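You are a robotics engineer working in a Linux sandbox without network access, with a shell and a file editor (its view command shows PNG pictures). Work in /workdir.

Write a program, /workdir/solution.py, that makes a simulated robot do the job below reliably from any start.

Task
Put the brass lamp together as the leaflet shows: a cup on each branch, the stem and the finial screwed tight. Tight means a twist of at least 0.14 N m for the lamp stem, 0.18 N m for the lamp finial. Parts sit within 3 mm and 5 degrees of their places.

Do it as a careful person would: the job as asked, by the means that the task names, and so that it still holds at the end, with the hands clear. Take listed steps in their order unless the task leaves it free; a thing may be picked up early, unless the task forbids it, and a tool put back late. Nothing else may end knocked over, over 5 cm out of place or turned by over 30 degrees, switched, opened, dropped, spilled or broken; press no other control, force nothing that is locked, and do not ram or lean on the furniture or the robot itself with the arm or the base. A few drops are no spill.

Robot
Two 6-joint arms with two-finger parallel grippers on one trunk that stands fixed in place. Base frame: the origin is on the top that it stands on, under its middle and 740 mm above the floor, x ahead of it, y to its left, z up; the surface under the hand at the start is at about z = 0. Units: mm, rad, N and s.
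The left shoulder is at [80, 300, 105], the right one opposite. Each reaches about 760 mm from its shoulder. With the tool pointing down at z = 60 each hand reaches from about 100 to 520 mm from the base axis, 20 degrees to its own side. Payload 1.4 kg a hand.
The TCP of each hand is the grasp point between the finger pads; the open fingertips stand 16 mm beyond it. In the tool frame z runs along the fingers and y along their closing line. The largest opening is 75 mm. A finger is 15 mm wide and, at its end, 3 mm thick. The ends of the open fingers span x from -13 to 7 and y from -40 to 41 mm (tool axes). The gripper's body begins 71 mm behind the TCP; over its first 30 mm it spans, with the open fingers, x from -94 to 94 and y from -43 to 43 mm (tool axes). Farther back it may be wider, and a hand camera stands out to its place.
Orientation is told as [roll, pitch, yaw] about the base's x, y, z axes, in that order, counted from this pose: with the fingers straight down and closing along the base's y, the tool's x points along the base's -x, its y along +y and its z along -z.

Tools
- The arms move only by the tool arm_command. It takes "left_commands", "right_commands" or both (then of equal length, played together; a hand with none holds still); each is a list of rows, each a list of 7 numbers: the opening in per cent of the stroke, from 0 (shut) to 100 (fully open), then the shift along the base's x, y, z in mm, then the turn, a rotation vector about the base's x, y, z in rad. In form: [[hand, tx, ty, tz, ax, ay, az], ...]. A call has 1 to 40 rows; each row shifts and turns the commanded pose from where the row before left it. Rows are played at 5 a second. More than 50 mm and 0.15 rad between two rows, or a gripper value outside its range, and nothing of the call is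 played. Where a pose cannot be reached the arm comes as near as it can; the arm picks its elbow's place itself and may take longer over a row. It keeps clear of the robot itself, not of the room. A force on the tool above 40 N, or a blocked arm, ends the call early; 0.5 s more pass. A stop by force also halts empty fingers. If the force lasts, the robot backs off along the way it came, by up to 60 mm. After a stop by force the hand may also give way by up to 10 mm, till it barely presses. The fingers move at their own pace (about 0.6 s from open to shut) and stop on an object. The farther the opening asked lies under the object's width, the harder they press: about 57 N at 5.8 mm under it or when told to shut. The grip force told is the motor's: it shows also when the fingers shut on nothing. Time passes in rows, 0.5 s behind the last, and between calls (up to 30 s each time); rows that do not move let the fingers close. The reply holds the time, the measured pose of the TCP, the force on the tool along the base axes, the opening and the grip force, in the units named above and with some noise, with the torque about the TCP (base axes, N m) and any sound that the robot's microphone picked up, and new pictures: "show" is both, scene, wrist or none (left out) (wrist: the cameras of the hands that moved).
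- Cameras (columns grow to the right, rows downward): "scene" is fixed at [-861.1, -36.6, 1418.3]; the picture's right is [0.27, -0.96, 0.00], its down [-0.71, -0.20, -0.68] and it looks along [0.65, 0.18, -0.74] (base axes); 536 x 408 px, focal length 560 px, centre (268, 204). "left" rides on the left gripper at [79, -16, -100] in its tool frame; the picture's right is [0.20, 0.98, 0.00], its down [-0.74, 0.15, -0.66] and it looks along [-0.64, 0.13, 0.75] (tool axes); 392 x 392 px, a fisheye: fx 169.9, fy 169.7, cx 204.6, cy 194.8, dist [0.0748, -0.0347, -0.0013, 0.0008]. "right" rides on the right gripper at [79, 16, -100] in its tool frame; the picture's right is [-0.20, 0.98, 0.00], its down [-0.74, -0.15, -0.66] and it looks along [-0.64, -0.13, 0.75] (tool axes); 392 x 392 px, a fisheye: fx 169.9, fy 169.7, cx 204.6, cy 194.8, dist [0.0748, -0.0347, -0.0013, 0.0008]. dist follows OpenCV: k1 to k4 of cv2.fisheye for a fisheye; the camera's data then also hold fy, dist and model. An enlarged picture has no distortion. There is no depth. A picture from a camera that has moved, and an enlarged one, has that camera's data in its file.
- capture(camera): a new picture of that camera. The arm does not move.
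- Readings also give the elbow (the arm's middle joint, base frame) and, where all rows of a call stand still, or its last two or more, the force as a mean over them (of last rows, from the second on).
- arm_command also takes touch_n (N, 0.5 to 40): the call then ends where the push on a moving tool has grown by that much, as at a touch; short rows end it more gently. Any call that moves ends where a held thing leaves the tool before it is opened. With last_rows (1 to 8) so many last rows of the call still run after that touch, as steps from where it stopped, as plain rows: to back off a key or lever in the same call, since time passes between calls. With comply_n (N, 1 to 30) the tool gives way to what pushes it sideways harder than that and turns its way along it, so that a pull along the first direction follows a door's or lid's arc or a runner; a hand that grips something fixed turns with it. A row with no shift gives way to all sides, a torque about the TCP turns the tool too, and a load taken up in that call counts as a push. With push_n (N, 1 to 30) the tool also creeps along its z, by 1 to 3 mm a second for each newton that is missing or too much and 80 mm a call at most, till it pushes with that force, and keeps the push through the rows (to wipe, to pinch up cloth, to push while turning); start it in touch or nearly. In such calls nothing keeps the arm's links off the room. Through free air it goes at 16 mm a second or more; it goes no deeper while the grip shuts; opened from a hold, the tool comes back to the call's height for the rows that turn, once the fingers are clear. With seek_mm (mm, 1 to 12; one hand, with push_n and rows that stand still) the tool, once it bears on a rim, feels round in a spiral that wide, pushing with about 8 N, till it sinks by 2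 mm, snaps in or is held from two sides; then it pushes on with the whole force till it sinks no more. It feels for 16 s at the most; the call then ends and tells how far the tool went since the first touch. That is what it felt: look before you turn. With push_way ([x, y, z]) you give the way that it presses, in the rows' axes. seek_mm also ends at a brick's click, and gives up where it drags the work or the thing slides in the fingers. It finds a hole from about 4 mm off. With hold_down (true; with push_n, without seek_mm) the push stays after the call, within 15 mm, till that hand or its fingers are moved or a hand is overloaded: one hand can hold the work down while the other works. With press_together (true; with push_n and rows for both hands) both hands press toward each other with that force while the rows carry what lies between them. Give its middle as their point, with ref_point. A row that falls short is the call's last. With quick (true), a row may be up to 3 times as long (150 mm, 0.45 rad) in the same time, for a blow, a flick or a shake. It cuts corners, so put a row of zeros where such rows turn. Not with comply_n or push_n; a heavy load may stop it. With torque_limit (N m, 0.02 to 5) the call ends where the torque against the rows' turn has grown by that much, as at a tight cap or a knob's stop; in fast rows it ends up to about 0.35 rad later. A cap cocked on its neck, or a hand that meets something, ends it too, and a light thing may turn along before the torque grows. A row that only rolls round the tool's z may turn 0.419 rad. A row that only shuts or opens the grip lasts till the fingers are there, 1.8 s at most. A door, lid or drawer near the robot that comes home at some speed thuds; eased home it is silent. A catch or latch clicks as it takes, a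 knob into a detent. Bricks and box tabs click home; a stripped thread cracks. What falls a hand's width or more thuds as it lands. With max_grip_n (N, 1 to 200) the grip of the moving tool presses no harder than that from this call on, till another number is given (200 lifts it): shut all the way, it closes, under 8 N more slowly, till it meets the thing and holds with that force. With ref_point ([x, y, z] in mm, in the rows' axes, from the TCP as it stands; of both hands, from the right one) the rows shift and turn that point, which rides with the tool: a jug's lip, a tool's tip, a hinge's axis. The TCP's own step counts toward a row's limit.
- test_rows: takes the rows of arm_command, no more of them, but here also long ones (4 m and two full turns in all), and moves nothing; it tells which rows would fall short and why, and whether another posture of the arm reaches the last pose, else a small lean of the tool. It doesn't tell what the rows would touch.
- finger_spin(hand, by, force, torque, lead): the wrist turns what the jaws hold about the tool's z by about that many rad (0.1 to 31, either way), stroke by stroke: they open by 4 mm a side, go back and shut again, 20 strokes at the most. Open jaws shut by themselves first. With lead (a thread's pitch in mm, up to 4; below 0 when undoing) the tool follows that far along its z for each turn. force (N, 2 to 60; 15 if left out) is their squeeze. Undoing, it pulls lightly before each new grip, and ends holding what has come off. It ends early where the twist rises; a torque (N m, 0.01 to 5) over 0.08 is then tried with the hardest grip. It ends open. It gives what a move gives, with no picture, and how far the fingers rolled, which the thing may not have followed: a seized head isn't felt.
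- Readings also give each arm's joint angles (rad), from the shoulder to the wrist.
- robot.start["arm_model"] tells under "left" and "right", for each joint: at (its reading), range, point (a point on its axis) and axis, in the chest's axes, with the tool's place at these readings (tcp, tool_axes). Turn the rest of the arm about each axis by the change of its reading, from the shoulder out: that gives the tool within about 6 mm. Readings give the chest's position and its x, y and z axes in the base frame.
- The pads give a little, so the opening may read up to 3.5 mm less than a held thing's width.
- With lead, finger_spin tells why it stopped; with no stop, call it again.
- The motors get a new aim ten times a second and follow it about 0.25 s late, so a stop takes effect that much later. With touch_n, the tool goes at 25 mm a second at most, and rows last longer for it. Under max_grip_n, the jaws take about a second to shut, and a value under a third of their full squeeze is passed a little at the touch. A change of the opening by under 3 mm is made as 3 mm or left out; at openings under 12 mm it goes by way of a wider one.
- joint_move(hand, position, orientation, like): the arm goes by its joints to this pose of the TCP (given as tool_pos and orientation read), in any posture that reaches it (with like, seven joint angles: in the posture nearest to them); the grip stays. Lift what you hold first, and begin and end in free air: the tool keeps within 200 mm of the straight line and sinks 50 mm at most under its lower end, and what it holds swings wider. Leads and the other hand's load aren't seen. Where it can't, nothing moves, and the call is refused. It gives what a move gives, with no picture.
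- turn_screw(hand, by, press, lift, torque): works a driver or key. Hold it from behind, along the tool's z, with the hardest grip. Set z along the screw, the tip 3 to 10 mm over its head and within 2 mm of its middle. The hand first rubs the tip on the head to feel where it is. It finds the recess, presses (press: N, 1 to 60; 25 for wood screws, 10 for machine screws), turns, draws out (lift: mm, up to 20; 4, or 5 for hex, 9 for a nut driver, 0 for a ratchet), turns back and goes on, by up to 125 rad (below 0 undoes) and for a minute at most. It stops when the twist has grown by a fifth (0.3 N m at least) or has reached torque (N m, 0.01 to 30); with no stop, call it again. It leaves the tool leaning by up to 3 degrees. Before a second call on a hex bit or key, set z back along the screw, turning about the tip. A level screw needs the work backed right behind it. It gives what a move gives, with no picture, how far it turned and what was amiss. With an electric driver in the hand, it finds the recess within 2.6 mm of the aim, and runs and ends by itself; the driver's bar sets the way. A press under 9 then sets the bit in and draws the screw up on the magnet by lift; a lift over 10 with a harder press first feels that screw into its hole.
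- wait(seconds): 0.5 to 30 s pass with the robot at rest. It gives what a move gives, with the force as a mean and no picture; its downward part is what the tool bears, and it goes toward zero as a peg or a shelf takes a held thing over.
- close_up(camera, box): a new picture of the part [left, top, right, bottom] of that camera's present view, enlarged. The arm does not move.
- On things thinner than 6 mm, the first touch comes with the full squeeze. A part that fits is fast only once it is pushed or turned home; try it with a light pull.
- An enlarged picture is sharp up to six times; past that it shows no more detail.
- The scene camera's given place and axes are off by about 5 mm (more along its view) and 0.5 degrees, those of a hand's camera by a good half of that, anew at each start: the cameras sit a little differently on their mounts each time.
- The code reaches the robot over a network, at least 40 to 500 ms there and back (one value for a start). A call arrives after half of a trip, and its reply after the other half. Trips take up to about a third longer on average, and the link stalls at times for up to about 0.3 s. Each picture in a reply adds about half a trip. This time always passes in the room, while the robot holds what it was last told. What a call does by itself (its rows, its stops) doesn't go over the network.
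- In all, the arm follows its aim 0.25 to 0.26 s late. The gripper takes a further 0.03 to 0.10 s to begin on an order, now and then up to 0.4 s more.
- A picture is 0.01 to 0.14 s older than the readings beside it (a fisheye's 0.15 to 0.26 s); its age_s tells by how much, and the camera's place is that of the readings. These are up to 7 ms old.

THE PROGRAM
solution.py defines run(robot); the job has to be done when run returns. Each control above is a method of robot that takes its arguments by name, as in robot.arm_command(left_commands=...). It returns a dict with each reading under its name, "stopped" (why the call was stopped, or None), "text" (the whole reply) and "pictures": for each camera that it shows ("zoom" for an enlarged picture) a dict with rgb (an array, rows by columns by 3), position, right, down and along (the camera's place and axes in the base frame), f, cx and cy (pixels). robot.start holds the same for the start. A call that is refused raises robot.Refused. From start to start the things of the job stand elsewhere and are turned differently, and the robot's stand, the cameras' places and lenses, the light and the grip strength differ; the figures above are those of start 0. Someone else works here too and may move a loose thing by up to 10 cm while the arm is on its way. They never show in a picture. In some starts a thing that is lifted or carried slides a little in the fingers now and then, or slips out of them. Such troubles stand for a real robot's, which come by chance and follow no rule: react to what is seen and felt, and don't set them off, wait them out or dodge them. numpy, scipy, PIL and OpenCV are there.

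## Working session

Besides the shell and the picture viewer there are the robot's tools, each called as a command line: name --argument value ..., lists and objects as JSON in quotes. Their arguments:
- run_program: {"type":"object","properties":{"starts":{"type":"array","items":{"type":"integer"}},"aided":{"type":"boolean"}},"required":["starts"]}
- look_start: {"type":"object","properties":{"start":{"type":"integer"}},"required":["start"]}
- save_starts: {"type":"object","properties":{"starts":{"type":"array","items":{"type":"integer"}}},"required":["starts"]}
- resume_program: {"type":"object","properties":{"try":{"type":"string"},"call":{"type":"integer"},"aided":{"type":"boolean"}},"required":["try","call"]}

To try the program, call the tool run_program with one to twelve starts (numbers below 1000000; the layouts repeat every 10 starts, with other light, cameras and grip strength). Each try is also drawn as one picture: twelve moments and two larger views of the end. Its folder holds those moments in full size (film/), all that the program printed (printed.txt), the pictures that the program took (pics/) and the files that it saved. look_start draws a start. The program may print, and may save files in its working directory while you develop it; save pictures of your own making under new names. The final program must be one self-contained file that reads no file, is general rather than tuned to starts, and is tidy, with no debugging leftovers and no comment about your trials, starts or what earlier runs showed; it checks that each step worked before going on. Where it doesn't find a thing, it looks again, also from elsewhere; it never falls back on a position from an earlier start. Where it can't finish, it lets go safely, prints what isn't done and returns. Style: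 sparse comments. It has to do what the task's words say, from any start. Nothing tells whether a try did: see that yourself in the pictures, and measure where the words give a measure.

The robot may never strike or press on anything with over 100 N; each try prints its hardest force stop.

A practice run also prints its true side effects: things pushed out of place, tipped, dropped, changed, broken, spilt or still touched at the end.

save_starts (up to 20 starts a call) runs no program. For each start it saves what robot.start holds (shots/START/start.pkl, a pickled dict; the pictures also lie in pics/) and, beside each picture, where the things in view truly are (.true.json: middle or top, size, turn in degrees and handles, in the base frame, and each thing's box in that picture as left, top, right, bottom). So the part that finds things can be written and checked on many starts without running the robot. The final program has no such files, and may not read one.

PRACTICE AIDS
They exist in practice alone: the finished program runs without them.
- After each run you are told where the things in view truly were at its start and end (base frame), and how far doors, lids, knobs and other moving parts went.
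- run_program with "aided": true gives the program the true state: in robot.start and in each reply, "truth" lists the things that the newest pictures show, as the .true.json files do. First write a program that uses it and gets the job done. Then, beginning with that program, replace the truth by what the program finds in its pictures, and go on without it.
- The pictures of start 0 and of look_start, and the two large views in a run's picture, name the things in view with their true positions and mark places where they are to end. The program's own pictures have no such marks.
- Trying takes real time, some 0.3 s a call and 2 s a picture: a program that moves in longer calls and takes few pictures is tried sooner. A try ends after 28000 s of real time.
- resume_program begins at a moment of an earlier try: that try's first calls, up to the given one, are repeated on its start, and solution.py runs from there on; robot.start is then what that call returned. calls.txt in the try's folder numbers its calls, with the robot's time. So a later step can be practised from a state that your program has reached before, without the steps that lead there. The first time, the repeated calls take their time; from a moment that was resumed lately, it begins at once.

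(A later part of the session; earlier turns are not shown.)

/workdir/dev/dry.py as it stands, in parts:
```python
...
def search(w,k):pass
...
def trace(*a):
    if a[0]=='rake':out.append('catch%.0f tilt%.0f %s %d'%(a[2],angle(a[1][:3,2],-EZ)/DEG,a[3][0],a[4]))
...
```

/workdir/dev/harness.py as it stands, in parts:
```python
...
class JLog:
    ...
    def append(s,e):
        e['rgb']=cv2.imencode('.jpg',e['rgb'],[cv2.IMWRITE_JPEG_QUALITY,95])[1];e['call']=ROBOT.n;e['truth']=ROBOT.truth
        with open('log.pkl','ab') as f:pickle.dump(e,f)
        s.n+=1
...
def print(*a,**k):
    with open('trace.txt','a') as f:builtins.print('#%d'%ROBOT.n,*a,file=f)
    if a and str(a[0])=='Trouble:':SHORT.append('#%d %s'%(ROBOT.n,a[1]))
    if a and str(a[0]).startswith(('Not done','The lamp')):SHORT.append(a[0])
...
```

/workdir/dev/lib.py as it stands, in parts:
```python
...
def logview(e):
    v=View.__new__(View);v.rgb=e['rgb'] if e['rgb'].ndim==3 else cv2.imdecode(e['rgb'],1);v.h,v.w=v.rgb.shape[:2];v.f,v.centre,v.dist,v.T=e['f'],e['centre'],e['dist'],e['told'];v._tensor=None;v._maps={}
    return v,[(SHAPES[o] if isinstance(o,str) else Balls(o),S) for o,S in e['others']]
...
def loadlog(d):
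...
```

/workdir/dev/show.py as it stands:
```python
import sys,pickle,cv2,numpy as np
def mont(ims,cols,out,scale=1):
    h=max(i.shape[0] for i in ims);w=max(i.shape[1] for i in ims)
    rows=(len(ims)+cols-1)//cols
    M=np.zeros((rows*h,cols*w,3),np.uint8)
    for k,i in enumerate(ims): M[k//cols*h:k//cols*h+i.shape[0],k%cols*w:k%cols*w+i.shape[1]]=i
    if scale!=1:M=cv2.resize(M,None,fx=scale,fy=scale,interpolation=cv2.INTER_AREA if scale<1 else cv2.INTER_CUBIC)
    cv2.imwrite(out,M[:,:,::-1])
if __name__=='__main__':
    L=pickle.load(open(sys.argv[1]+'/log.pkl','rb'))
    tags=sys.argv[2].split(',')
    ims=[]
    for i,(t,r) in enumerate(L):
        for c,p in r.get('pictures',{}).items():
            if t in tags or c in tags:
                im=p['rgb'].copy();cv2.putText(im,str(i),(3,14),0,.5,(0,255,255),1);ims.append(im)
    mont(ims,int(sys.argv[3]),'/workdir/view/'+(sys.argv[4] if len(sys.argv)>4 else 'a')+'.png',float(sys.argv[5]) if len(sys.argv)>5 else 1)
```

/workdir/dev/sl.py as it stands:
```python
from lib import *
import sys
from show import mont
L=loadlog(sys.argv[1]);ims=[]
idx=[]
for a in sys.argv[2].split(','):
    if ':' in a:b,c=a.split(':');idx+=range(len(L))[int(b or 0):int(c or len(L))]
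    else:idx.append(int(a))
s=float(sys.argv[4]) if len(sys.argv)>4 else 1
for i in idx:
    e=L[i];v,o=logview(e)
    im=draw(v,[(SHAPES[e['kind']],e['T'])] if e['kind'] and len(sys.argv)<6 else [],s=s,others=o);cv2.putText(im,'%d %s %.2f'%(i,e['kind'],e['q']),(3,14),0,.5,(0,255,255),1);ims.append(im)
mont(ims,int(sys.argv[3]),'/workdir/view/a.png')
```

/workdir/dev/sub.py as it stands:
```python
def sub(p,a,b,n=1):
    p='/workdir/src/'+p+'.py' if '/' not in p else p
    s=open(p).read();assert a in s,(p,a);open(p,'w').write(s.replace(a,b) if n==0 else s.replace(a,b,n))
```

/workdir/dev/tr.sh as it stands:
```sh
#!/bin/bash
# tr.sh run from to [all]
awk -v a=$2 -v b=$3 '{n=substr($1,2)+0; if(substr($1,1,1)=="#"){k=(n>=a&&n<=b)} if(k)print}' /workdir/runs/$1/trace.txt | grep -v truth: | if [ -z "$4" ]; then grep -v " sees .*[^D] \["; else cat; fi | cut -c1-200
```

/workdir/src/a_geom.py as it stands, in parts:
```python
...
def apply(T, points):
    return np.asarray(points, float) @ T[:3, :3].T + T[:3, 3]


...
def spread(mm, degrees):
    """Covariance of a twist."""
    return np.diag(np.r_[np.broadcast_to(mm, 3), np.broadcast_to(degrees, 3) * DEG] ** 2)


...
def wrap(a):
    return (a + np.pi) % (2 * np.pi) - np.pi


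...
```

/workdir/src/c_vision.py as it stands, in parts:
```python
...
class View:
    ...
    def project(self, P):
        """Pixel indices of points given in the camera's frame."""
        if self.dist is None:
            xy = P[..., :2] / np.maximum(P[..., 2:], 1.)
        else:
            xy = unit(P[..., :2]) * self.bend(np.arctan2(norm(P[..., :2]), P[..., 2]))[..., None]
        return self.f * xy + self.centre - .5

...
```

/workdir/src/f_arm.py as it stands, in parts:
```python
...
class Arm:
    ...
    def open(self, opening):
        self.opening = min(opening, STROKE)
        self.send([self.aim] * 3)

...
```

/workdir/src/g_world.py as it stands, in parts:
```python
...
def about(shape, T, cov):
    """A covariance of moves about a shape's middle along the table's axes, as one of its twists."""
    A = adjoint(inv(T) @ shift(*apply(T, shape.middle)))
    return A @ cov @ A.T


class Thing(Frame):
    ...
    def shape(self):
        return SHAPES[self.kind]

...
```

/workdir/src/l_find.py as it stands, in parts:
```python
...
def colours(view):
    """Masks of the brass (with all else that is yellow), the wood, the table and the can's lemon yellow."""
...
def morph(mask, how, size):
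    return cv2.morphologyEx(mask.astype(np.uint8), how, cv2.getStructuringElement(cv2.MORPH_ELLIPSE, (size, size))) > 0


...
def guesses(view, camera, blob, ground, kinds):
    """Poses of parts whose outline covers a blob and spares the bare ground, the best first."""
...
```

```bash
cd /workdir/dev; ./tr.sh 038_start112 0 135 all | cut -c1-170 | grep -v identify | head -90
```

```text
#0 can left [363.  30.] 0.17
#2 can left [359. 169.] 0.17
#2 can right [ 276. -468.] 1.28
#4 can right [ 267. -469.] 1.26
#5 leaflet [585.5   9.5 -50. ] 0.47937150554997576
#8  [1] scene sees stem q0.64 n250 s0.8  [-6.4 -1.4 -1.8] [ 0.1 -0.3  0.1]
#9  [3] scene sees branch q0.76 n343 s1.7  [-0.1  0.4  1.8] [-0.4  0.5  0. ]
#10  [5] scene sees finial q0.70 n200 s1.4  [-4.8 -0.6 -0.9] [-0.  -0.4  0. ]
#11  [7] scene sees branch q0.74 n347 s0.9  [ 0.2 -0.  -1.1] [0.1 0.3 0. ]
#13  [9] scene sees rack q0.57 n573 s1.6  [-0.1 -0.2 -2. ] [-0.1 -0.5  0.1]
#14  [11] scene sees branch q0.64 n324 s0.9  [ 0.9 -0.  -3. ] [-0.   0.2  0. ]
#16  [13] scene sees bowl q0.68 n510 s0.4  [0.  0.2 0.9] [0.1 0.  0. ]
#17  [15] scene sees dish q0.70 n360 s1.3  [-0.2 -1.2 -6. ] [ 0.1 -0.  -0. ]
#18  [17] scene sees cup q0.71 n260 s1.2  [0.1 1.1 5.4] [-0.1 -0.   0. ]
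#21  [20] scene sees foot q0.69 n1051 s0.6  [0.1 0.4 2.2] [ 0.1 -0.1 -0. ]
#22  [22] scene sees branch q0.76 n340 s0.9  [0.1 0.2 0.2] [-0.1  0.3  0. ]
#23  [24] scene sees cup q0.75 n255 s1.2  [0.2 0.7 5.6] [-0.1  0.   0. ]
#24  [26] scene sees cup q0.76 n258 s1.1  [0.2 0.8 4.4] [-0.1 -0.   0. ]
#25  [28] scene sees branch q0.72 n323 s0.9  [ 0.5 -0.1 -1.9] [-0.1  0.2 -0. ]
#27  [30] scene sees spacer q0.79 n86 s0.2  [-0.  -0.1  0.2] [ 0. -0. -0.]
#31  [33] scene sees cup q0.76 n253 s1.1  [0.2 0.6 4.9] [-0.  0.  0.]
#36  [34] left sees foot q0.67 n933 s3.5  [-40.8  29.3 -10.1] [-0.7  2.1  3.1]
#36  [35] left sees foot q0.67 n933 s3.5  [-40.8  29.3 -10.1] [-0.7  2.1  3.1]
#39  [36] left sees foot q0.27 n933 s4.6 BAD [22.6 24.9 28.6] [ 3.2 -5.3 -1.6]
#40  [37] scene sees foot q0.06 n1050 s2.0 BAD [-0.8  1.4  1.9] [ 0.  -0.   1.7]
#41  [38] scene sees foot q0.26 n1044 s6.6 BAD [-20.2  43.4  -4.4] [-0.1  0.  -5.2]
#42  [39] scene sees foot q0.65 n1044 s1.3  [-21.4  54.7   1. ] [ 0.1 -0.1  3.4]
#43  [40] scene sees foot q0.69 n1028 s0.8  [0.2 1.3 1.1] [ 0.  0. -0.]
#44  [41] left sees foot q0.11 n949 s2.5 BAD [ -4.8 -21.5  -3.1] [-2.1  1.2 -1.1]
#47  [42] left sees foot q0.20 n892 s4.2 BAD [ 10.9 -12.7  16.3] [-1.8 -1.7 -2.2]
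#48  [43] scene sees foot q0.69 n1027 s0.5  [0.2 0.6 0.8] [-0.1  0.   0.1]
#49  [44] scene sees foot q0.69 n1028 s0.3  [0.2 0.7 0.6] [-0.  0. -0.]
#50  [45] left sees foot q0.19 n890 s4.0 BAD [ 11.9 -11.8  15.1] [-1.4 -2.5 -3. ]
#53  [46] left sees foot q0.14 n954 s3.8 BAD [ 18.8 -11.5  18.1] [-0.8 -2.5 -2.3]
#54  [47] scene sees foot q0.69 n1029 s0.3  [0.2 0.9 0.8] [-0.  0. -0.]
#55  [48] scene sees foot q0.69 n1026 s0.4  [0.3 0.8 0.8] [-0.  0. -0.]
#56  [49] left sees foot q0.15 n955 s4.0 BAD [ 19.4 -11.   18.4] [-0.5 -2.9 -2.1]
#59  [50] left sees foot q0.17 n924 s3.1 BAD [ 27.2 -11.2  15.9] [-2.4 -5.7 -2.2]
#60  [51] scene sees foot q0.69 n816 s0.6  [0.2 0.7 0.5] [ 0.1 -0.  -0.1]
#61  [52] scene sees foot q0.68 n816 s0.3  [0.2 0.7 0.7] [ 0.  0. -0.]
#62  [53] left sees foot q0.17 n930 s3.2 BAD [ 26.9 -14.6  16. ] [-2.1 -5.6 -1.8]
#65  [54] left sees foot q0.22 n966 s5.3 BAD [ 35.8 -31.3  19. ] [-3.7 -6.4 -3.5]
#66  [55] scene sees foot q0.70 n1027 s0.3  [0.2 0.4 0.5] [-0.  -0.   0.1]
#67  [56] scene sees foot q0.69 n1028 s0.4  [0.3 0.7 0.7] [-0.  -0.  -0.1]
#68  [57] left sees foot q0.20 n964 s5.0 BAD [ 35.5 -32.2  14.8] [-3.1 -5.9 -3. ]
#71  [58] left sees foot q0.14 n899 s4.4 BAD [22.2 25.3  2.6] [ 3.6 -3.3  0. ]
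#72  [59] scene sees foot q0.69 n1029 s0.2  [0.1 0.5 0.5] [-0.  0.  0.]
#73  [60] scene sees foot q0.69 n1029 s0.2  [0.2 0.6 0.6] [ 0.  0. -0.]
#74  [61] left sees foot q0.13 n901 s4.1 BAD [23.1 24.2  3.6] [ 3.  -3.7 -0.3]
#77  [62] left sees foot q0.24 n924 s3.2 BAD [  7.4 -11.2  20.7] [-2.2 -2.8 -1.1]
#78  [63] scene sees foot q0.69 n1018 s0.2  [0.2 0.3 0.3] [ 0. -0.  0.]
#79  [64] scene sees foot q0.69 n1018 s0.2  [0.1 0.4 0.4] [ 0. -0.  0.]
#80  [65] left sees foot q0.23 n904 s2.4 BAD [ 9.5  3.6 12.9] [-0.7 -2.5 -1.1]
#83  [66] left sees foot q0.21 n943 s5.0 BAD [29.6 15.4 21.8] [ 1.  -7.9 -2.3]
#84  [67] scene sees foot q0.70 n902 s0.4  [0.1 0.1 0.1] [ 0.  -0.1  0. ]
#85  [68] scene sees foot q0.69 n902 s0.4  [0.1 0.3 0.3] [ 0.  -0.  -0.1]
#86  [69] left sees foot q0.22 n945 s5.0 BAD [29.2 15.5 21.5] [ 1.  -7.7 -2.3]
#89  [70] left sees foot q0.24 n933 s3.2 BAD [17.2  8.5 24.9] [ 1.5 -5.3 -2.1]
#90  [71] scene sees foot q0.69 n1028 s0.1  [-0.   0.2  0.1] [ 0. -0. -0.]
#91  [72] scene sees foot q0.69 n1028 s0.2  [0.1 0.3 0.3] [ 0. -0.  0.]
#92  [73] left sees foot q0.24 n946 s2.6 BAD [15.1 -5.9 14.3] [ 0.1 -4.1 -0.7]
#95  [74] left sees foot q0.25 n973 s6.4 BAD [45.8  5.6 20.6] [  0.4 -10.4  -5. ]
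#96  [75] scene sees foot q0.69 n1028 s0.2  [0.1 0.4 0.5] [-0.   0.   0.1]
#97  [76] scene sees foot q0.68 n1028 s0.4  [0.1 0.6 0.6] [-0.   0.  -0.1]
#98  [77] left sees foot q0.24 n980 s5.9 BAD [42.4  8.  21.9] [ 0.9 -8.8 -3.8]
#101  [78] left sees foot q0.13 n961 s2.2 BAD [  7.6 -11.1   9.2] [-1.4 -0.9 -0.2]
#102  [79] scene sees foot q0.69 n1027 s0.1  [0.1 0.3 0.3] [ 0. -0.  0.]
#103  [80] scene sees foot q0.69 n1027 s0.3  [0.1 0.4 0.5] [-0. -0. -0.]
#104  [81] left sees foot q0.14 n960 s2.8 BAD [  6.3 -14.4   3.4] [-1.6 -1.2 -1.7]
#107  [82] left sees foot q0.17 n761 s1.7 BAD [-11.3  -7.   -5.9] [-1.3  2.9  0.7]
#108  [83] scene sees foot q0.69 n1028 s0.1  [0.1 0.3 0.3] [ 0.  -0.  -0.1]
#109  [84] scene sees foot q0.69 n1028 s0.2  [0.2 0.5 0.5] [-0. -0.  0.]
#110  [85] left sees foot q0.15 n910 s4.1 BAD [21.2  1.7 25.3] [ 0.1 -5.8 -1.9]
#113  [86] left sees foot q0.19 n919 s3.9 BAD [21.7  0.4 25.1] [ 0.2 -5.1 -3.4]
#114  [87] scene sees foot q0.69 n1028 s0.2  [0.1 0.3 0.2] [ 0. -0.  0.]
#115  [88] scene sees foot q0.69 n1028 s0.2  [0.1 0.4 0.5] [ 0.  0. -0.]
#116  [89] left sees foot q0.15 n931 s3.3 BAD [21.8  2.3 20.8] [ 0.1 -4.3 -1.8]
#119  [90] left sees foot q0.13 n944 s4.0 BAD [12.3 -7.9 15.5] [-0.9 -1.6 -2.4]
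#120  [91] scene sees foot q0.69 n1028 s0.2  [0.1 0.3 0.3] [-0.  0.  0.]
#121  [92] scene sees foot q0.69 n1028 s0.4  [0.2 0.5 0.5] [-0.  0. -0.]
#122  [93] left sees foot q0.14 n937 s3.4 BAD [  9.2 -11.5  13.8] [-1.2 -2.  -2.1]
#125  [94] left sees foot q0.11 n940 s2.6 BAD [-8.7  8.4 -7.3] [0.8 0.7 0.3]
#126  [95] scene sees foot q0.69 n1028 s0.1  [0.1 0.3 0.3] [-0. -0.  0.]
#127  [96] scene sees foot q0.68 n1028 s0.3  [0.2 0.5 0.5] [ 0. -0. -0.]
#128  [97] left sees foot q0.11 n942 s2.4 BAD [-7.8  9.2 -8.9] [0.8 0.9 0.5]
#128 Trouble: the hand camera does not see the foot
#133  [98] left sees foot q0.16 n896 s3.3 BAD [28.8 -8.8 17.5] [-0.8 -4.9 -1.5]
#134  [99] scene sees foot q0.69 n938 s0.2  [-0.   0.1  0. ] [0. 0. 0.]
#135  [100] scene sees foot q0.68 n938 s0.4  [0.2 0.5 0.5] [-0.  0. -0.]
```

```bash
cd /workdir/dev; ./tr.sh 038_start112 128 420 all | cut -c1-170 | grep -v identify | grep -v "scene sees foot" | grep -v "left sees foot.*BAD" | head -70; grep -m3 -n "truth:" ../runs/038_start112/trace.txt | cut -c1-600
```

```text
#128 Trouble: the hand camera does not see the foot
#226 Trouble: the hand camera does not see the foot
#324 Trouble: the hand camera does not see the foot
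327:#460 truth: foot [-3. 17.  0.] t1.01 branch [-1. 15.  0.] t1.03 cup [-2. 18. -0.] t1.09 branch [-2. 17.  0.] t1.04 cup [-2. 17. -0.] t1.09 branch [-2. 16.  0.] t1.02 MISS cup[ 181. -152.   16.] branch [-1. 15.  0.] t0.89 cup [-3. 17. -0.] t1.07 branch [-2. 16.  0.] t1.01 cup [-3. 17. -0.] t1.08 dish [-2. 18.  0.] t1.03 spacer [-2. 16.  0.] t1.10 bowl [-2. 21.  0.] t1.02 stem [-1. 15. -0.] t0.90 finial [-1. 16. -1.] t0.99 EXTRA can[ 276. -468.   98.] t0.64 EXTRA rack[557. 404.  13.] t0.90
398:#558 truth: foot [-3. 17.  0.] t1.01 branch [-1. 15.  0.] t1.03 cup [-2. 18. -0.] t1.09 branch [-2. 17.  0.] t1.04 cup [-2. 17. -0.] t1.09 branch [-2. 16.  0.] t1.02 MISS cup[ 181. -152.   16.] branch [-1. 15.  0.] t0.89 cup [-3. 17. -0.] t1.07 branch [-2. 16.  0.] t1.01 cup [-3. 17. -0.] t1.08 dish [-2. 18.  0.] t1.03 spacer [-2. 16.  0.] t1.10 bowl [-2. 21.  0.] t1.02 stem [-1. 15. -0.] t0.90 finial [-1. 16. -1.] t0.99
463:#647 truth: MISS cup[ 181. -152.   16.] dish [ 3.  4. -0.] t1.03 bowl [4. 8. 0.] t1.02
```

```bash
cd /workdir/dev; ./tr.sh 038_start108 625 735 all | cut -c1-150 | grep -v "sees stem" | head -100
```

```text
#625  [310] left sees spacer q0.26 n87 s0.4 BAD [-0.  -0.1 -1.5] [ 0.6 -0.  -0. ]
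#626  [311] scene sees spacer q0.37 n43 s0.4 BAD [-0.1 -0.4 -1.4] [ 1.1 -0.   0. ]
#627  [312] left sees spacer q0.37 n84 s2.0 BAD [ 4.7 -2.7  1.2] [-0.3  8.2  0. ]
#628  [313] scene sees spacer q0.46 n42 s1.2  [ 3.2 -0.2  1.5] [ 0.1 -8.2  0. ]
#630  [314] left sees spacer q0.34 n84 s2.5 BAD [ 6.9 -2.5  2.8] [-1.7  4.  -0.2]
#632 gripped 35.8 35.1 49.9
#634  [315] left sees spacer q0.29 n79 s1.4 BAD [ 1.6 -0.5 -0.4] [-0.1 -1.8  0. ]
#635  [316] scene sees spacer q0.64 n23 s1.2  [ 3.   1.3 -1.7] [-0.8  4.3  0.1]
#636  [317] left sees spacer q0.32 n74 s2.8 BAD [ 4.2 -0.7  4.3] [-1.6  3.9  0. ]
#636 in hand [ 0.3   0.38 -2.55 -0.83  4.29 -0.  ] 35.1 [-0.5  0.1 -2.9]
#639  [318] left sees spacer q0.32 n76 s3.0 BAD [ 3.  -0.8  4.3] [ 1.5  5.7 -0. ]
#640  [319] scene sees spacer q0.00 n0 s0.0 BAD [0. 0. 0.] [0. 0. 0.]
#641  [320] left sees spacer q0.37 n73 s2.6 BAD [2.2 0.9 4.3] [ 6.5 12.8  0. ]
#642  [321] scene sees spacer q0.00 n0 s0.0 BAD [0. 0. 0.] [0. 0. 0.]
#643  [322] left sees spacer q0.55 n74 s2.3  [2.8 1.9 6.7] [10.9 27.  -1.7]
#643 Trouble: the spacer cannot be set down as it is held
#645 --- checkpoint 645 t=779 cpu=69
#645 scores [[-30]]
#645 carry left spacer [350. 216. 272.] to [166. -30.  18.] False 23.3 34.5
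#650  [323] left sees spacer q0.45 n74 s2.1  [-1.2 -0.  -0.4] [ 1.2  3.6 -0.3]
#653  [324] left sees spacer q0.45 n72 s0.6  [-0.1 -0.  -0. ] [ 0.1  0.3 -0. ]
#657  [325] left sees spacer q0.18 n86 s3.1 BAD [ 0.3  5.7 -6.8] [ 1.2  0.1 -0. ]
#658  [326] left sees spacer q0.21 n87 s2.0 BAD [-0.3 10.4 -0.6] [ 2.3 -0.1  0.2]
#659  [327] scene sees spacer q0.48 n54 s2.6  [-1.1  8.5 -3.4] [-7.9 -0.   0. ]
#661  [328] scene sees foot q0.67 n172 s0.3  [-0.9 -0.2  1.5] [0. 0. 0.]
#662  [329] scene sees foot q0.65 n172 s0.3  [-1.6 -0.4  2.2] [0. 0. 0.]
#663  [330] scene sees cup q0.00 n0 s0.0 BAD [0. 0. 0.] [0. 0. 0.]
#666  [331] left sees cup q0.68 n208 s0.9  [-0.1  0.4  0.8] [ 0.   0.1 -0.1]
#666 audit cup [265. 291. 139.] True [0.13 1.01 0.01]
#667  [332] scene sees cup q0.75 n244 s0.9  [-3.1 -3.2  6.5] [-0.   0.   0.1]
#667 audit cup [249. 164. 138.] True [0.79 0.28 0.01]
#668  [333] scene sees cup q0.00 n0 s0.0 BAD [0. 0. 0.] [0. 0. 0.]
#671  [334] left sees cup q0.73 n243 s1.6  [-1.1  0.2  1.3] [0.2 0.1 0. ]
#671 audit cup [449. 204. 139.] True [1.02 0.39 0.  ]
#672  [335] scene sees cup q0.53 n120 s1.5  [-3.6  0.   3. ] [-0.3 -0.1  0.2]
#672 audit cup [389. 315. 139.] True [0.31 0.43 0.01]
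#673  [336] scene sees cup q0.73 n197 s0.7  [-1.2 -0.6  1.4] [-0.2  0.2  0. ]
#673 audit cup [364. 112. 138.] True [0.41 0.63 0.01]
#673 --- checkpoint 673 t=810 cpu=73
#673 scores [[19.0]]
#673 carry left spacer [169. -42.  18.] to [343. 217. 194.] True 18.6 35.8
#676  [337] left sees spacer q0.18 n87 s4.0 BAD [-0.7 -0.5  3.6] [-1.  -0.3  0. ]
#677  [338] left sees spacer q0.25 n87 s1.1 BAD [ 0.4 -1.6  4.6] [-0.1 -0.  -0. ]
#678  [339] scene sees spacer q0.51 n53 s2.3  [ -3.2 -11.1   0.7] [1.2 0.1 0. ]
#678 Trouble: the spacer has moved
#680 --- checkpoint 680 t=829 cpu=85
#680 scores [[19.0]]
#680 carry left spacer [160. -39.  18.] to [343. 217. 194.] True 18.6 35.8
#685  [340] left sees spacer q0.13 n87 s3.3 BAD [-1.5  3.3  3. ] [ 0.5 -0.6  0.5]
#686  [341] left sees spacer q0.30 n89 s2.9 BAD [ 0.3  7.5 10.1] [-4.2 -0.5  0.3]
#687  [342] scene sees spacer q0.46 n72 s0.7  [-4.8 -5.1  0.8] [-0.9  0.  -0. ]
#689  [343] left sees spacer q0.25 n85 s5.1 BAD [-4.9  5.   3.7] [ 0.  -1.   1.1]
#690  [344] left sees spacer q0.18 n84 s5.0 BAD [-3.9  5.4  3.9] [ 0.9 -1.1  1. ]
#691  [345] left sees spacer q0.25 n85 s1.9 BAD [-1.8  6.5  5.3] [ 2.4 -0.4  0.4]
#692  [346] scene sees spacer q0.54 n52 s2.3  [-0.1 -9.6  0.5] [-0.9  0.1 -0. ]
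#692 Trouble: the spacer has moved
#694 doubt cup [364. 112. 138.] 0.023715415019762844
#695  [347] scene sees foot q0.63 n244 s0.4  [ 1.6  0.5 -2.1] [ 0.   0.  -0.1]
#696  [348] scene sees foot q0.64 n250 s0.7  [ 2.   0.4 -2.7] [ 0.   0.  -0.2]
#697  [349] scene sees cup q0.40 n212 s1.1 BAD [-1.8 -0.9  2.9] [0.3 0.2 0.1]
#700  [350] left sees cup q0.69 n243 s1.7  [0.2 1.9 0.5] [ 0.1 -0.1  0.2]
#700 --- checkpoint 700 t=859 cpu=98
#700 scores [[19.0]]
#700 carry left spacer [150. -35.  18.] to [344. 217. 194.] True 18.5 35.8
#705  [351] left sees spacer q0.04 n87 s1.1 BAD [ 0.2 -1.  -0.1] [-0.2  0.  -0.1]
#706  [352] left sees spacer q0.27 n88 s3.9 BAD [-1.3 16.1  7.3] [ 5.6 -0.4  0.5]
#707  [353] scene sees spacer q0.49 n71 s0.4  [-1.8 -1.8  0.2] [-0.5  0.1 -0. ]
#709  [354] left sees spacer q0.04 n86 s2.2 BAD [ 0.9  1.4 -2.7] [-0.5  0.4  0. ]
#710  [355] left sees spacer q0.05 n84 s0.8 BAD [ 0.2 -1.2  0.4] [ 0.1 -0.  -0.1]
#711  [356] left sees spacer q0.31 n85 s3.6 BAD [-2.2 15.2  6. ] [ 6.4 -0.3  0.6]
#712  [357] scene sees spacer q0.49 n40 s1.3  [ 0.4 -4.9 -0.1] [-1.   0.1 -0. ]
#714  [358] left sees spacer q0.04 n86 s1.3 BAD [-1.3  1.9  0.9] [ 0.6 -0.2  0.3]
#715  [359] left sees spacer q0.04 n86 s1.4 BAD [-1.2  2.3  0.3] [-0.1 -0.2  0.4]
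#716  [360] left sees spacer q0.15 n87 s3.6 BAD [-1.8 15.9  5. ] [-0.8 -0.4  0.7]
#717  [361] scene sees spacer q0.00 n0 s0.0 BAD [0. 0. 0.] [0. 0. 0.]
#718  [362] left sees spacer q0.27 n87 s3.1 BAD [-0.9 18.2  5.4] [ 1.  -0.1  0.4]
#719  [363] scene sees spacer q0.00 n0 s0.0 BAD [0. 0. 0.] [0. 0. 0.]
#719 Trouble: the spacer is not where it was
#721 doubt cup [364. 112. 138.] 0.1266249398170438
#722  [364] scene sees foot q0.59 n287 s0.4  [ 1.1  0.1 -1.5] [ 0.   0.  -0.2]
#723  [365] scene sees foot q0.59 n286 s0.4  [ 0.3  0.1 -0.4] [0. 0. 0.]
#724  [366] scene sees cup q0.43 n242 s0.8 BAD [-3.3 -2.1  5. ] [ 0.  -0.   0.1]
#727  [367] left sees cup q0.71 n237 s1.6  [0.3 1.8 0.9] [ 0.1 -0.   0.2]
#727 --- checkpoint 727 t=894 cpu=113
```

```bash
cd /workdir/dev; grep -n "spacer" ../runs/038_start108/trace.txt | grep -v truth: | head -24 | cut -c1-170; python sl.py ../runs/038_start108 306:323 6 .65
```

```text
12:#13  [6] identify 659.0 323.0 20.0 spacer1 0.41(q0.68 s0.45) spacer1 0.40(q0.68 s0.45) finial0 0.23(q0.72 s0.35)
23:#20  [17] identify 140.0 -6.0 23.0 cup0 0.83(q0.76 s0.85) spacer0 0.69(q0.58 s0.83) spacer0 0.69(q0.58 s0.83)
25:#21  [19] identify 516.0 264.0 17.0 spacer1 0.67(q0.54 s0.81) spacer1 0.67(q0.54 s0.80) spacer1 0.66(q0.53 s0.79)
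26:#21  [20] scene sees spacer q0.15 n20 s1.7 BAD [ -1.1  18.5 -13.8] [1.2 0.  0. ]
27:#22  [21] identify 275.0 314.0 22.0 spacer1p 0.42(q0.51 s0.64) spacer1p 0.41(q0.50 s0.64) spacer1 0.38(q0.37 s0.64)
30:#24  [24] identify 204.0 -97.0 16.0 cup0 -0.46(q0.00 s0.96) cup0 -0.46(q0.00 s0.96) spacer0 -0.52(q0.00 s0.78)
31:#25  [25] identify 667.0 329.0 12.0 finial1 0.23(q0.64 s0.33) spacer1 -0.05(q0.42 s0.43) finial0 -0.64(q0.00 s0.35)
35:#31  [29] identify 204.0 -96.0 16.0 cup0 -0.47(q0.00 s0.94) cup0 -0.47(q0.00 s0.94) spacer0 -0.52(q0.00 s0.78)
53:#77  [46] identify 272.0 307.0 24.0 spacer1 0.71(q0.48 s1.07) spacer1 0.70(q0.47 s1.08) spacer1 0.70(q0.47 s1.08)
54:#77  [47] scene sees spacer q0.47 n86 s0.5  [-3.7 -0.1  0.3] [-0.3  0.1  0. ]
55:#78  [48] identify 517.0 287.0 5.0 spacer1 0.52(q0.40 s0.77) spacer1 0.51(q0.40 s0.76) spacer1 0.49(q0.38 s0.76)
485:#616 carry left spacer [276. 307.  18.] to [345. 218. 194.] True 16.4 35.8
486:#619  [305] left sees spacer q0.20 n86 s3.3 BAD [0.5 1.2 1.3] [-1.4 -0.1  0.2]
487:#620  [306] left sees spacer q0.27 n84 s0.7 BAD [-0.4  1.7  1.7] [ 1.  0. -0.]
488:#621  [307] scene sees spacer q0.43 n41 s0.9  [2.2 1.1 4.5] [-1.5  0.  -0. ]
489:#623  [308] left sees spacer q0.21 n88 s0.5 BAD [ 0.2 -0.3  0.1] [ 0.5 -0.  -0. ]
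490:#624  [309] left sees spacer q0.19 n88 s0.6 BAD [ 0.3 -0.2  0.2] [ 1.  -0.1 -0. ]
491:#625  [310] left sees spacer q0.26 n87 s0.4 BAD [-0.  -0.1 -1.5] [ 0.6 -0.  -0. ]
492:#626  [311] scene sees spacer q0.37 n43 s0.4 BAD [-0.1 -0.4 -1.4] [ 1.1 -0.   0. ]
493:#627  [312] left sees spacer q0.37 n84 s2.0 BAD [ 4.7 -2.7  1.2] [-0.3  8.2  0. ]
494:#628  [313] scene sees spacer q0.46 n42 s1.2  [ 3.2 -0.2  1.5] [ 0.1 -8.2  0. ]
495:#630  [314] left sees spacer q0.34 n84 s2.5 BAD [ 6.9 -2.5  2.8] [-1.7  4.  -0.2]
497:#634  [315] left sees spacer q0.29 n79 s1.4 BAD [ 1.6 -0.5 -0.4] [-0.1 -1.8  0. ]
498:#635  [316] scene sees spacer q0.64 n23 s1.2  [ 3.   1.3 -1.7] [-0.8  4.3  0.1]
```

View /workdir/view/a.png

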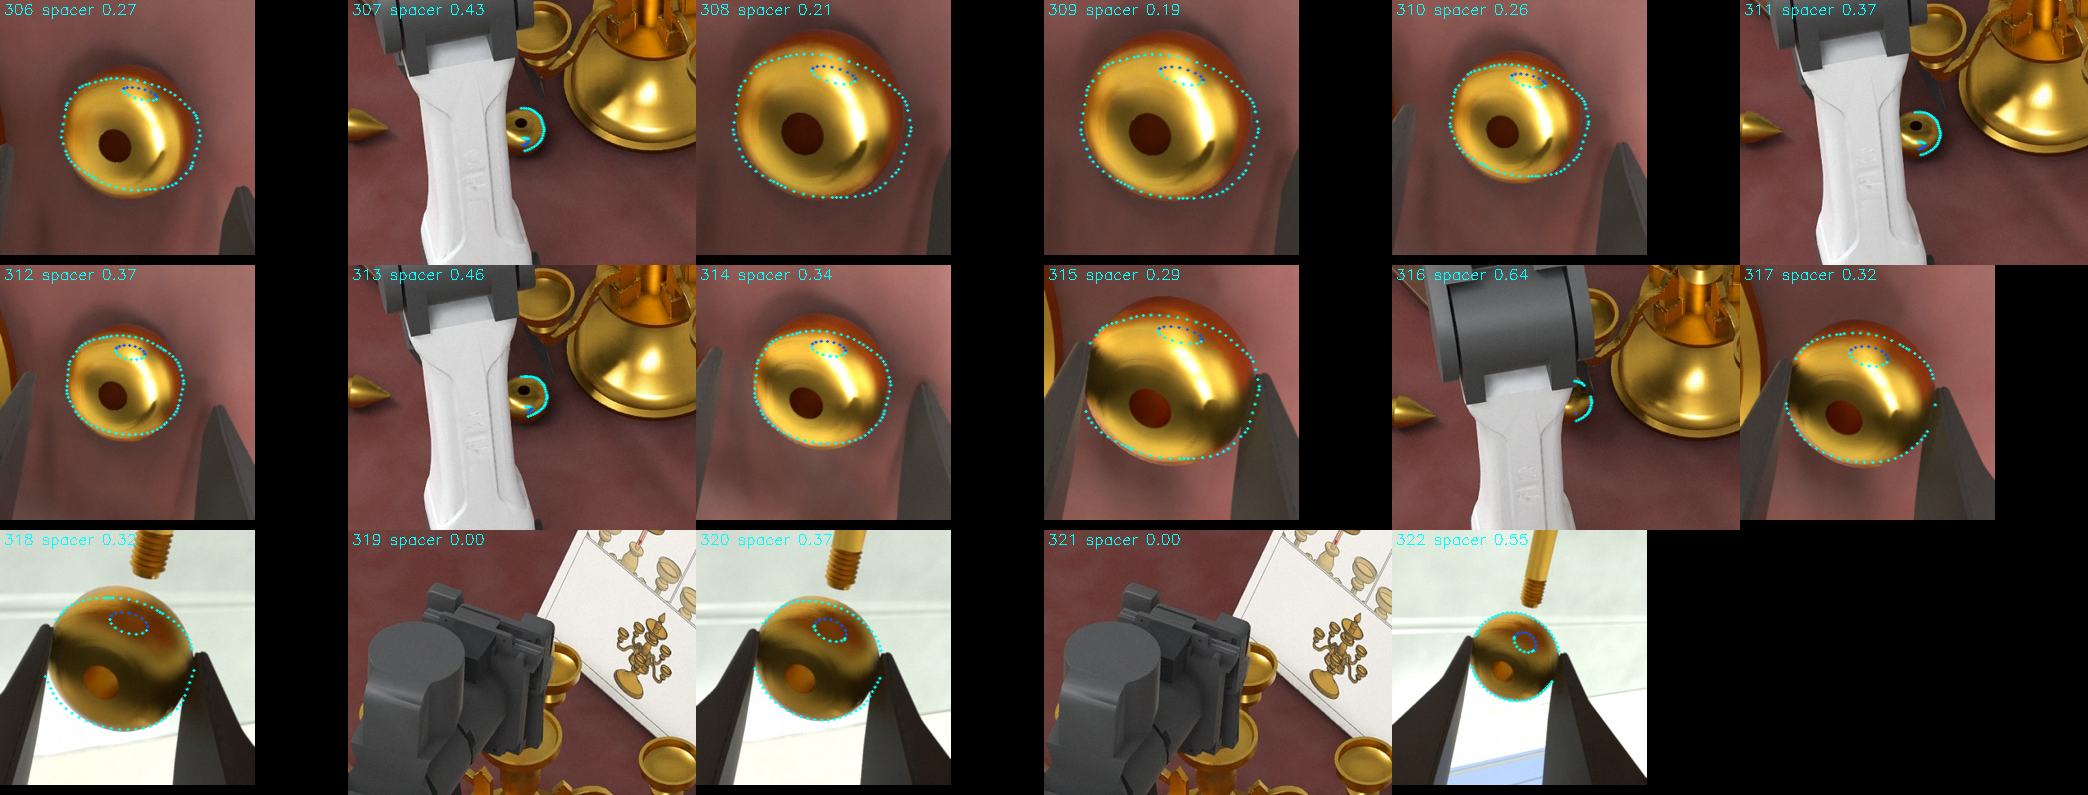

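```bash
cd /workdir/dev; grep -n "spacer" ../runs/038_start107/trace.txt | grep -v truth: | grep -v "identify.* cup0 0" | head -64 | cut -d: -f2- | cut -c1-140; cat > t.py <<'EOF'
import re,glob,collections,numpy as np
D=collections.defaultdict(list)
for f in glob.glob('../runs/03[168]_*/trace.txt'):
    if f.endswith(('112/trace.txt','031_start57/trace.txt')):continue
    for l in open(f):
        m=re.search(r'(\w+) sees (\w+) q([\d.]+) n(\d+)',l)
        if m and int(m[4])>0:D[m[2],m[1]=='scene'].append((float(m[3]),int(m[4])))
for k in sorted(D):
    a=np.array(D[k]);print(k,len(a),'n',np.percentile(a[:,1],[5,50]).round(),'hist',np.histogram(a[:,0],[0,.3,.36,.42,.47,.52,.57,.62,.67,1])[0])
EOF
python t.py
```

```text
#21  [18] identify 484.0 121.0 7.0 spacer1 0.75(q0.55 s0.94) spacer1 0.75(q0.54 s0.95) spacer1 0.65(q0.47 s0.95)
#21  [19] scene sees spacer q0.52 n81 s0.9  [ 6.6  0.2 -0.8] [0.6 0.  0. ]
#69  [43] identify 294.0 277.0 15.0 cup1 0.86(q0.85 s0.35) spacer1 0.59(q0.54 s0.42) spacer1 0.58(q0.53 s0.44)
#809 carry left spacer [475. 127.  18.] to [342. 151. 194.] True 17.7 35.8
#812  [369] left sees spacer q0.19 n84 s0.9 BAD [-0.1 -0.1  0.5] [-1.1 -0.  -0. ]
#813  [370] left sees spacer q0.29 n84 s1.2 BAD [ 0.1 -0.5  1.8] [ 7.8 -0.1 -0. ]
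#814  [371] scene sees spacer q0.00 n0 s0.0 BAD [0. 0. 0.] [0. 0. 0.]
#815  [372] left sees spacer q0.54 n86 s3.7  [13.  -1.5 11.4] [-10.3  -1.3   0. ]
#815  [373] left sees spacer q0.55 n86 s3.6  [12.9 -1.5 11.3] [-10.1  -1.4   0.1]
#815 Trouble: the spacer has moved
#817 carry left spacer [485. 127.   7.] to [342. 151. 194.] True 16.7 35.8
#820  [374] left sees spacer q0.32 n86 s2.8 BAD [-0.4  1.1  0.6] [-0.4  0.1 -0.3]
#821  [375] left sees spacer q0.41 n85 s1.4 BAD [1.4 0.1 1.8] [-8.4 -3.2  0. ]
#822  [376] scene sees spacer q0.00 n0 s0.0 BAD [0. 0. 0.] [0. 0. 0.]
#823  [377] left sees spacer q0.57 n85 s1.3  [-0.6 -0.7  0.6] [-12.   -1.1   0. ]
#825  [378] left sees spacer q0.32 n87 s0.8 BAD [ 0.2 -0.3  0.7] [-0.1  0.3  0. ]
#826  [379] left sees spacer q0.30 n88 s0.6 BAD [ 0.1 -0.4  0.5] [-0.3  0.1  0. ]
#827  [380] left sees spacer q0.40 n85 s1.0 BAD [-0.7 -0.5  0.1] [-3.8 -5.   0. ]
#828  [381] scene sees spacer q0.50 n13 s0.6  [-0.4 -1.4 -1.3] [ 1.3  2.2 -0. ]
#830  [382] left sees spacer q0.44 n88 s1.4  [-0.1  0.8  1.4] [-4.3 -1.1  0.1]
#836  [383] left sees spacer q0.37 n78 s1.8 BAD [ 0.1 -0.2  0.5] [-3.5 -1.8 -0. ]
#837  [384] scene sees spacer q0.00 n0 s0.0 BAD [0. 0. 0.] [0. 0. 0.]
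#838  [385] left sees spacer q0.44 n77 s1.1  [ 0.6 -0.2  1.2] [-3.9 -0.4 -0. ]
#841  [386] left sees spacer q0.27 n77 s1.2 BAD [-0.5  0.  -0.6] [-0.1  0.5  0. ]
#842  [387] scene sees spacer q0.00 n0 s0.0 BAD [0. 0. 0.] [0. 0. 0.]
#843  [388] left sees spacer q0.47 n80 s2.7  [-7.1 -0.6 -5.2] [-1.3 13.8  0.9]
#848  [391] scene sees spacer q0.51 n41 s1.3  [ 1.1  0.5 -1.9] [0.2 0.3 0.1]
#849  [393] left sees spacer q0.42 n76 s0.3 BAD [-0.  -0.  -0.1] [-0.  -0.1 -0. ]
#850  [395] scene sees spacer q0.60 n44 s0.7  [-1.2  0.3  1.1] [ 0.6 -5.2 -0.4]
#851  [396] left sees spacer q0.45 n76 s0.7  [-0.4 -0.3  0.3] [-0.5  0.7  0.1]
#854  [397] scene sees spacer q0.58 n40 s1.5  [-4.2 -0.2  5.1] [-0.2  0.1 -0. ]
#855  [399] left sees spacer q0.44 n77 s0.4  [-0.1 -0.  -0.1] [-0.  -0.1 -0. ]
#866  [401] scene sees spacer q0.55 n32 s0.7  [0.4 0.9 1.3] [ 0.9  0.7 -0. ]
#867  [402] left sees spacer q0.47 n75 s0.7  [-0.5 -0.5 -0.5] [-0.7  0.2  0.2]
#872  [405] scene sees spacer q0.53 n41 s1.6  [-1.  -0.5  0.6] [ 0.2  0.1 -0. ]
#873  [407] left sees spacer q0.46 n73 s0.6  [-0.1  0.  -0.1] [-0.1 -0.4 -0. ]
#876  [409] scene sees spacer q0.48 n41 s1.2  [-2.5  0.1  2.9] [-0.1 -0.3 -0. ]
#877  [411] left sees spacer q0.45 n75 s0.4  [ 0. -0. -0.] [ 0. -0.  0.]
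#888  [413] scene sees spacer q0.55 n37 s1.1  [3.1 1.4 0.5] [ 1.2 -1.  -0.1]
#889  [414] left sees spacer q0.32 n72 s0.5 BAD [ 0.1  0.2 -0.1] [ 0.9 -0.3  0. ]
#889 Trouble: the spacer does not go home
#892 carry left spacer [346. 154. 265.] to [270. 474.  18.] False 23.8 33.7
#895  [415] left sees spacer q0.34 n80 s1.1 BAD [ 1.6 -0.2 -1. ] [-1.1  1.1  0. ]
#896  [416] scene sees spacer q0.53 n72 s2.3  [ 6.7 -1.3  5.5] [6.7 1.9 0.5]
#897  [417] left sees spacer q0.28 n82 s2.7 BAD [ 0.5 -0.5 -1.6] [-2.8  0.9 -0. ]
#900  [418] left sees spacer q0.29 n81 s2.7 BAD [-0.4 -0.9 -2.7] [-2.   0.3  0.2]
#904  [419] left sees spacer q0.25 n87 s3.5 BAD [ 0.4 -1.  -6.9] [ 0.1  0.2 -0. ]
#905  [420] left sees spacer q0.26 n86 s1.7 BAD [ 0.4 -1.  -8. ] [-1.7  0.3 -0. ]
#906  [421] scene sees spacer q0.51 n85 s2.5  [ 3.4  4.1 -5.6] [11.8 -0.1 -0. ]
#914 carry left spacer [272. 479.  18.] to [343. 151. 194.] True 20.3 35.8
#917  [429] left sees spacer q0.26 n82 s3.1 BAD [ 0.1 -3.3  1.5] [ 0.4 -0.2 -0.3]
#918  [430] left sees spacer q0.30 n83 s1.2 BAD [ 0.6 -2.9  3.9] [-1.1 -0.1 -0.1]
#919  [431] scene sees spacer q0.49 n86 s0.5  [ 3.3 -0.6  2.4] [2.4 0.  0. ]
#921  [432] left sees spacer q0.30 n86 s3.0 BAD [-0.4 -3.2  3. ] [ 0.2 -0.4 -0.3]
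#922  [433] left sees spacer q0.29 n87 s3.1 BAD [-0.4 -3.1  3. ] [ 0.1 -0.5 -0.3]
#923  [434] left sees spacer q0.38 n87 s1.5 BAD [ 0.5 -4.3  5.2] [-1.8 -0.2 -0.1]
#924  [435] scene sees spacer q0.52 n86 s0.6  [ 4.9 -0.4  4.1] [0.7 0.1 0. ]
#926  [436] left sees spacer q0.29 n88 s2.8 BAD [-1.4 -3.4  2.9] [-1.6 -0.7 -0.3]
#927  [437] left sees spacer q0.30 n87 s2.9 BAD [-1.9 -3.9  1.8] [-2.1 -0.2 -0.3]
#928  [438] left sees spacer q0.36 n88 s1.5 BAD [-1.1 -4.2  3.4] [-6.2 -0.2 -0. ]
#929  [439] scene sees spacer q0.55 n86 s0.5  [-0.9  0.8 -0.5] [3.  0.1 0. ]
#931  [440] left sees spacer q0.35 n90 s2.7 BAD [ 1.3 -2.4  4.4] [ 1.  -0.7 -0.3]
#935  [441] left sees spacer q0.30 n73 s2.1 BAD [-1.2 -1.8  1.5] [ 0.8 -0.2  0. ]
#936  [442] scene sees spacer q0.63 n76 s0.8  [0.6 1.4 1.5] [0.3 4.4 0.1]
('bowl', False) 179 n [380. 453.] hist [  9   0   1   0   1   0   5 107  56]
('bowl', True) 72 n [225. 414.] hist [ 3  1  0  0  1  1  3 32 31]
('branch', False) 1385 n [ 92. 291.] hist [   3    4    6    1    9    9   29  220 1104]
('branch', True) 588 n [ 93. 278.] hist [ 15   5   7   6   3   6  13  61 472]
('cup', False) 779 n [196. 244.] hist [  7   0   0   0   0   0  28  70 674]
('cup', True) 365 n [ 64. 188.] hist [ 17   4   3   5   3   7  14  36 276]
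('dish', False) 152 n [325. 338.] hist [  0   0   0   0   0   0   4  34 114]
('dish', True) 62 n [136. 223.] hist [ 0  0  0  0  0  0  3 17 42]
('finial', False) 710 n [113. 161.] hist [  0   0   0   1   0   2   3  39 665]
('finial', True) 267 n [25. 92.] hist [16  6 23 25 33 69 26 27 42]
('foot', False) 494 n [197. 698.] hist [ 15   1   0   0   0   4  41 148 285]
('foot', True) 885 n [277. 666.] hist [  7   0   2   2  14   2  24 485 349]
('rack', False) 2 n [312. 370.] hist [0 0 0 2 0 0 0 0 0]
('rack', True) 14 n [330. 520.] hist [0 0 0 1 2 6 3 2 0]
('spacer', False) 267 n [74. 83.] hist [ 34  32  11  10   2   3   1   7 167]
('spacer', True) 103 n [23. 50.] hist [ 1  0  4  5 11 12  4 11 55]
('stem', False) 604 n [ 21. 218.] hist [  0   4   0   4   5  11  23  50 507]
('stem', True) 382 n [ 23. 137.] hist [  0   0   1   2   1  11  16  70 281]
```

```bash
cd /workdir/dev; export OMP_NUM_THREADS=1; PYTHONPATH=. python - <<'EOF'
from sub import sub
sub('l_find','''        alike = [c for c in chosen if c[1] == guess[1]]
        if len(alike) < 6 and (guess[1] == 'foot' or not any(c[2] == guess[2] and abs(wrap((c[3] - guess[3]) * DEG)) < .25 for c in alike)):
            chosen.append(guess)
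    return [c for c in chosen[:11] if c[0] > max(chosen[0][0] - .3, .25)]
''','''        alike = [c for _, c in chosen if c[1:3] == guess[1:3]]
        if len(alike) < 6 and (guess[1] == 'foot' or all(abs(wrap((c[3] - guess[3]) * DEG)) > .25 for c in alike)):
            chosen.append((guess[0] - .07 * np.sqrt(len(alike)), guess))
    return [c for _, c in sorted(chosen, key=lambda c: -c[0])[:13] if c[0] > max(chosen[0][0] - .3, .25)]
''')
EOF
cat > t.py <<'EOF'
from lib import *
for d,i in (('038_start108',46),('038_start107',18),('038_start108',19),('038_start108',21),('038_start107',43)):
    e=loadlog('../runs/'+d)[i];v,_=logview(e)
    brass,wood,table,_=colours(v);brass=morph(brass,cv2.MORPH_CLOSE,9)
    n,lab=cv2.connectedComponents(brass.astype(np.uint8));u=v.project(apply(e['T'],SHAPES[e['kind']].middle)).astype(int);blob=lab==lab[u[1],u[0]]
    out=[]
    for score,kind,way,yaw,T in guesses(v,e['cam'],blob,(wood|table)&~brass,[k for k in COUNTS if k!='rack']):
        back=inv(e['cam']);sight_=np.r_[inv(back@T)[:3,3],0,0,0]
        f=fit(v,SHAPES[kind],back@T,about(SHAPES[kind],T,spread((3,3,.5),(1,1,5)))+np.outer(sight_,sight_)*1e-4,(),1,False)
        out.append('%s%d s%.2f q%.2f'%(kind,way,score,f.quality))
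    print(d,i,*out,sep='; ')
EOF
python t.py; python sl.py ../runs/038_start108 46,19,21 3 .8; cp ../view/a.png ../view/b.png;  python sl.py ../runs/038_start107 18,43,44 3 .8; python -c "
import cv2,numpy as np
a=cv2.imread('/workdir/view/a.png');b=cv2.imread('/workdir/view/b.png');h=max(a.shape[1],b.shape[1]);cv2.imwrite('/workdir/view/a.png',np.vstack([np.pad(x,((0,0),(0,h-x.shape[1]),(0,0))) for x in(b,a)]))"; grep -n -A3 "\[43\] identify" ../runs/038_start107/trace.txt | cut -c1-150; ./tr.sh 038_start107 495 520 all | cut -c1-150
```

```text
038_start108; 46; spacer1 s1.07 q0.45; spacer0 s1.01 q0.54; spacer1 s1.06 q0.41; spacer1 s1.06 q0.45; spacer1 s1.05 q0.41; spacer1 s1.04 q0.26; spacer1 s1.04 q0.25
038_start107; 18; spacer1 s0.62 q0.45; foot0 s0.60 q0.71; bowl0 s0.57 q0.37; bowl1 s0.57 q0.63; spacer0 s0.56 q0.63; spacer1 s0.62 q0.46; foot0 s0.59 q0.71; spacer1 s0.60 q0.43; foot0 s0.59 q0.19; spacer1 s0.60 q0.44; finial1 s0.47 q0.29; foot0 s0.59 q0.16; foot0 s0.58 q0.39
038_start108; 19; spacer1 s0.82 q0.35; spacer1 s0.81 q0.35; spacer1 s0.79 q0.32; spacer1 s0.78 q0.33; spacer1 s0.77 q0.32; finial0 s0.63 q0.32; spacer0 s0.62 q0.31; spacer1 s0.77 q0.31; finial1 s0.61 q0.20; finial1 s0.60 q0.24; cup2 s0.53 q0.34
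038_start108; 21; bowl0 s0.28 q0.09; bowl1 s0.28 q0.09; foot0 s0.27 q0.06; foot0 s0.26 q0.08; foot0 s0.25 q0.06
038_start107; 43
52:#69  [43] identify 294.0 277.0 15.0 cup1 0.86(q0.85 s0.35) spacer1 0.59(q0.54 s0.42) spacer1 0.58(q0.53 s0.44)
53-#69  [44] left sees cup q0.85 n28 s0.1  [0.1 0.1 0. ] [-0.  0. -0.]
54-#75  [45] identify 598.0 299.0 5.0 stem1 0.69(q0.49 s0.68) stem1 0.69(q0.49 s0.68) stem1p 0.59(q0.49 s0.68)
55-#75  [46] scene sees stem q0.49 n302 s0.7  [ 4.8  0.3 -1.3] [ 0.  -0.1 -0. ]
#495  [255] left sees cup q0.62 n224 s0.6  [-0.2  0.   0. ] [-0.  0. -0.]
#495  [256] left sees branch q0.73 n125 s0.8  [ 0.  -0.1 -0.1] [ 0.1  0.  -0.1]
#499 lined up [ 0.13 13.29  0.  ]
#500 lowered 8.1 0 [1.04 5.9  0.  ] [ 0.56 -0.2   0.61] [ 0.04  0.   -0.02]
#501 lowered 4.1 0 [1.28 1.86 0.  ] [ 0.25  0.46 -0.1 ] [0.06 0.03 0.02]
#502 lowered 0 0 [ 0.41 -0.94  0.01] [0.21 0.31 2.84] [0.06 0.11 0.03]
#505  [257] left sees cup q0.62 n250 s1.4  [-0.7 -0.6  0.7] [-0.1  0.3 -0. ]
#505 placed cup True [0.45 0.64 0.  ]
#506  [258] scene sees cup q0.68 n103 s0.8  [-1.6 -0.3  1.1] [-0.1  0.   0. ]
#507 --- checkpoint 507 t=650 cpu=84
#507 scores [[-30]]
#507 carry left cup [294. 278.  16.] to [274. 492.  28.] False 14.2 45.5
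#510  [259] left sees cup q0.04 n181 s0.1 BAD [ 0. -0. -0.] [ 0.  0. -0.]
#511  [260] left sees cup q0.10 n179 s3.5 BAD [ 7.1 -4.1 -4.9] [-0.1  1.2 -0.1]
#512  [261] scene sees cup q0.00 n0 s0.0 BAD [0. 0. 0.] [0. 0. 0.]
#513  [262] left sees cup q0.20 n173 s3.8 BAD [ 10.7  11.1 -11.1] [ -1.  -10.7   3.2]
#514  [263] scene sees cup q0.00 n0 s0.0 BAD [0. 0. 0.] [0. 0. 0.]
#514 Trouble: the cup is not where it was
#516 --- checkpoint 516 t=665 cpu=89
```

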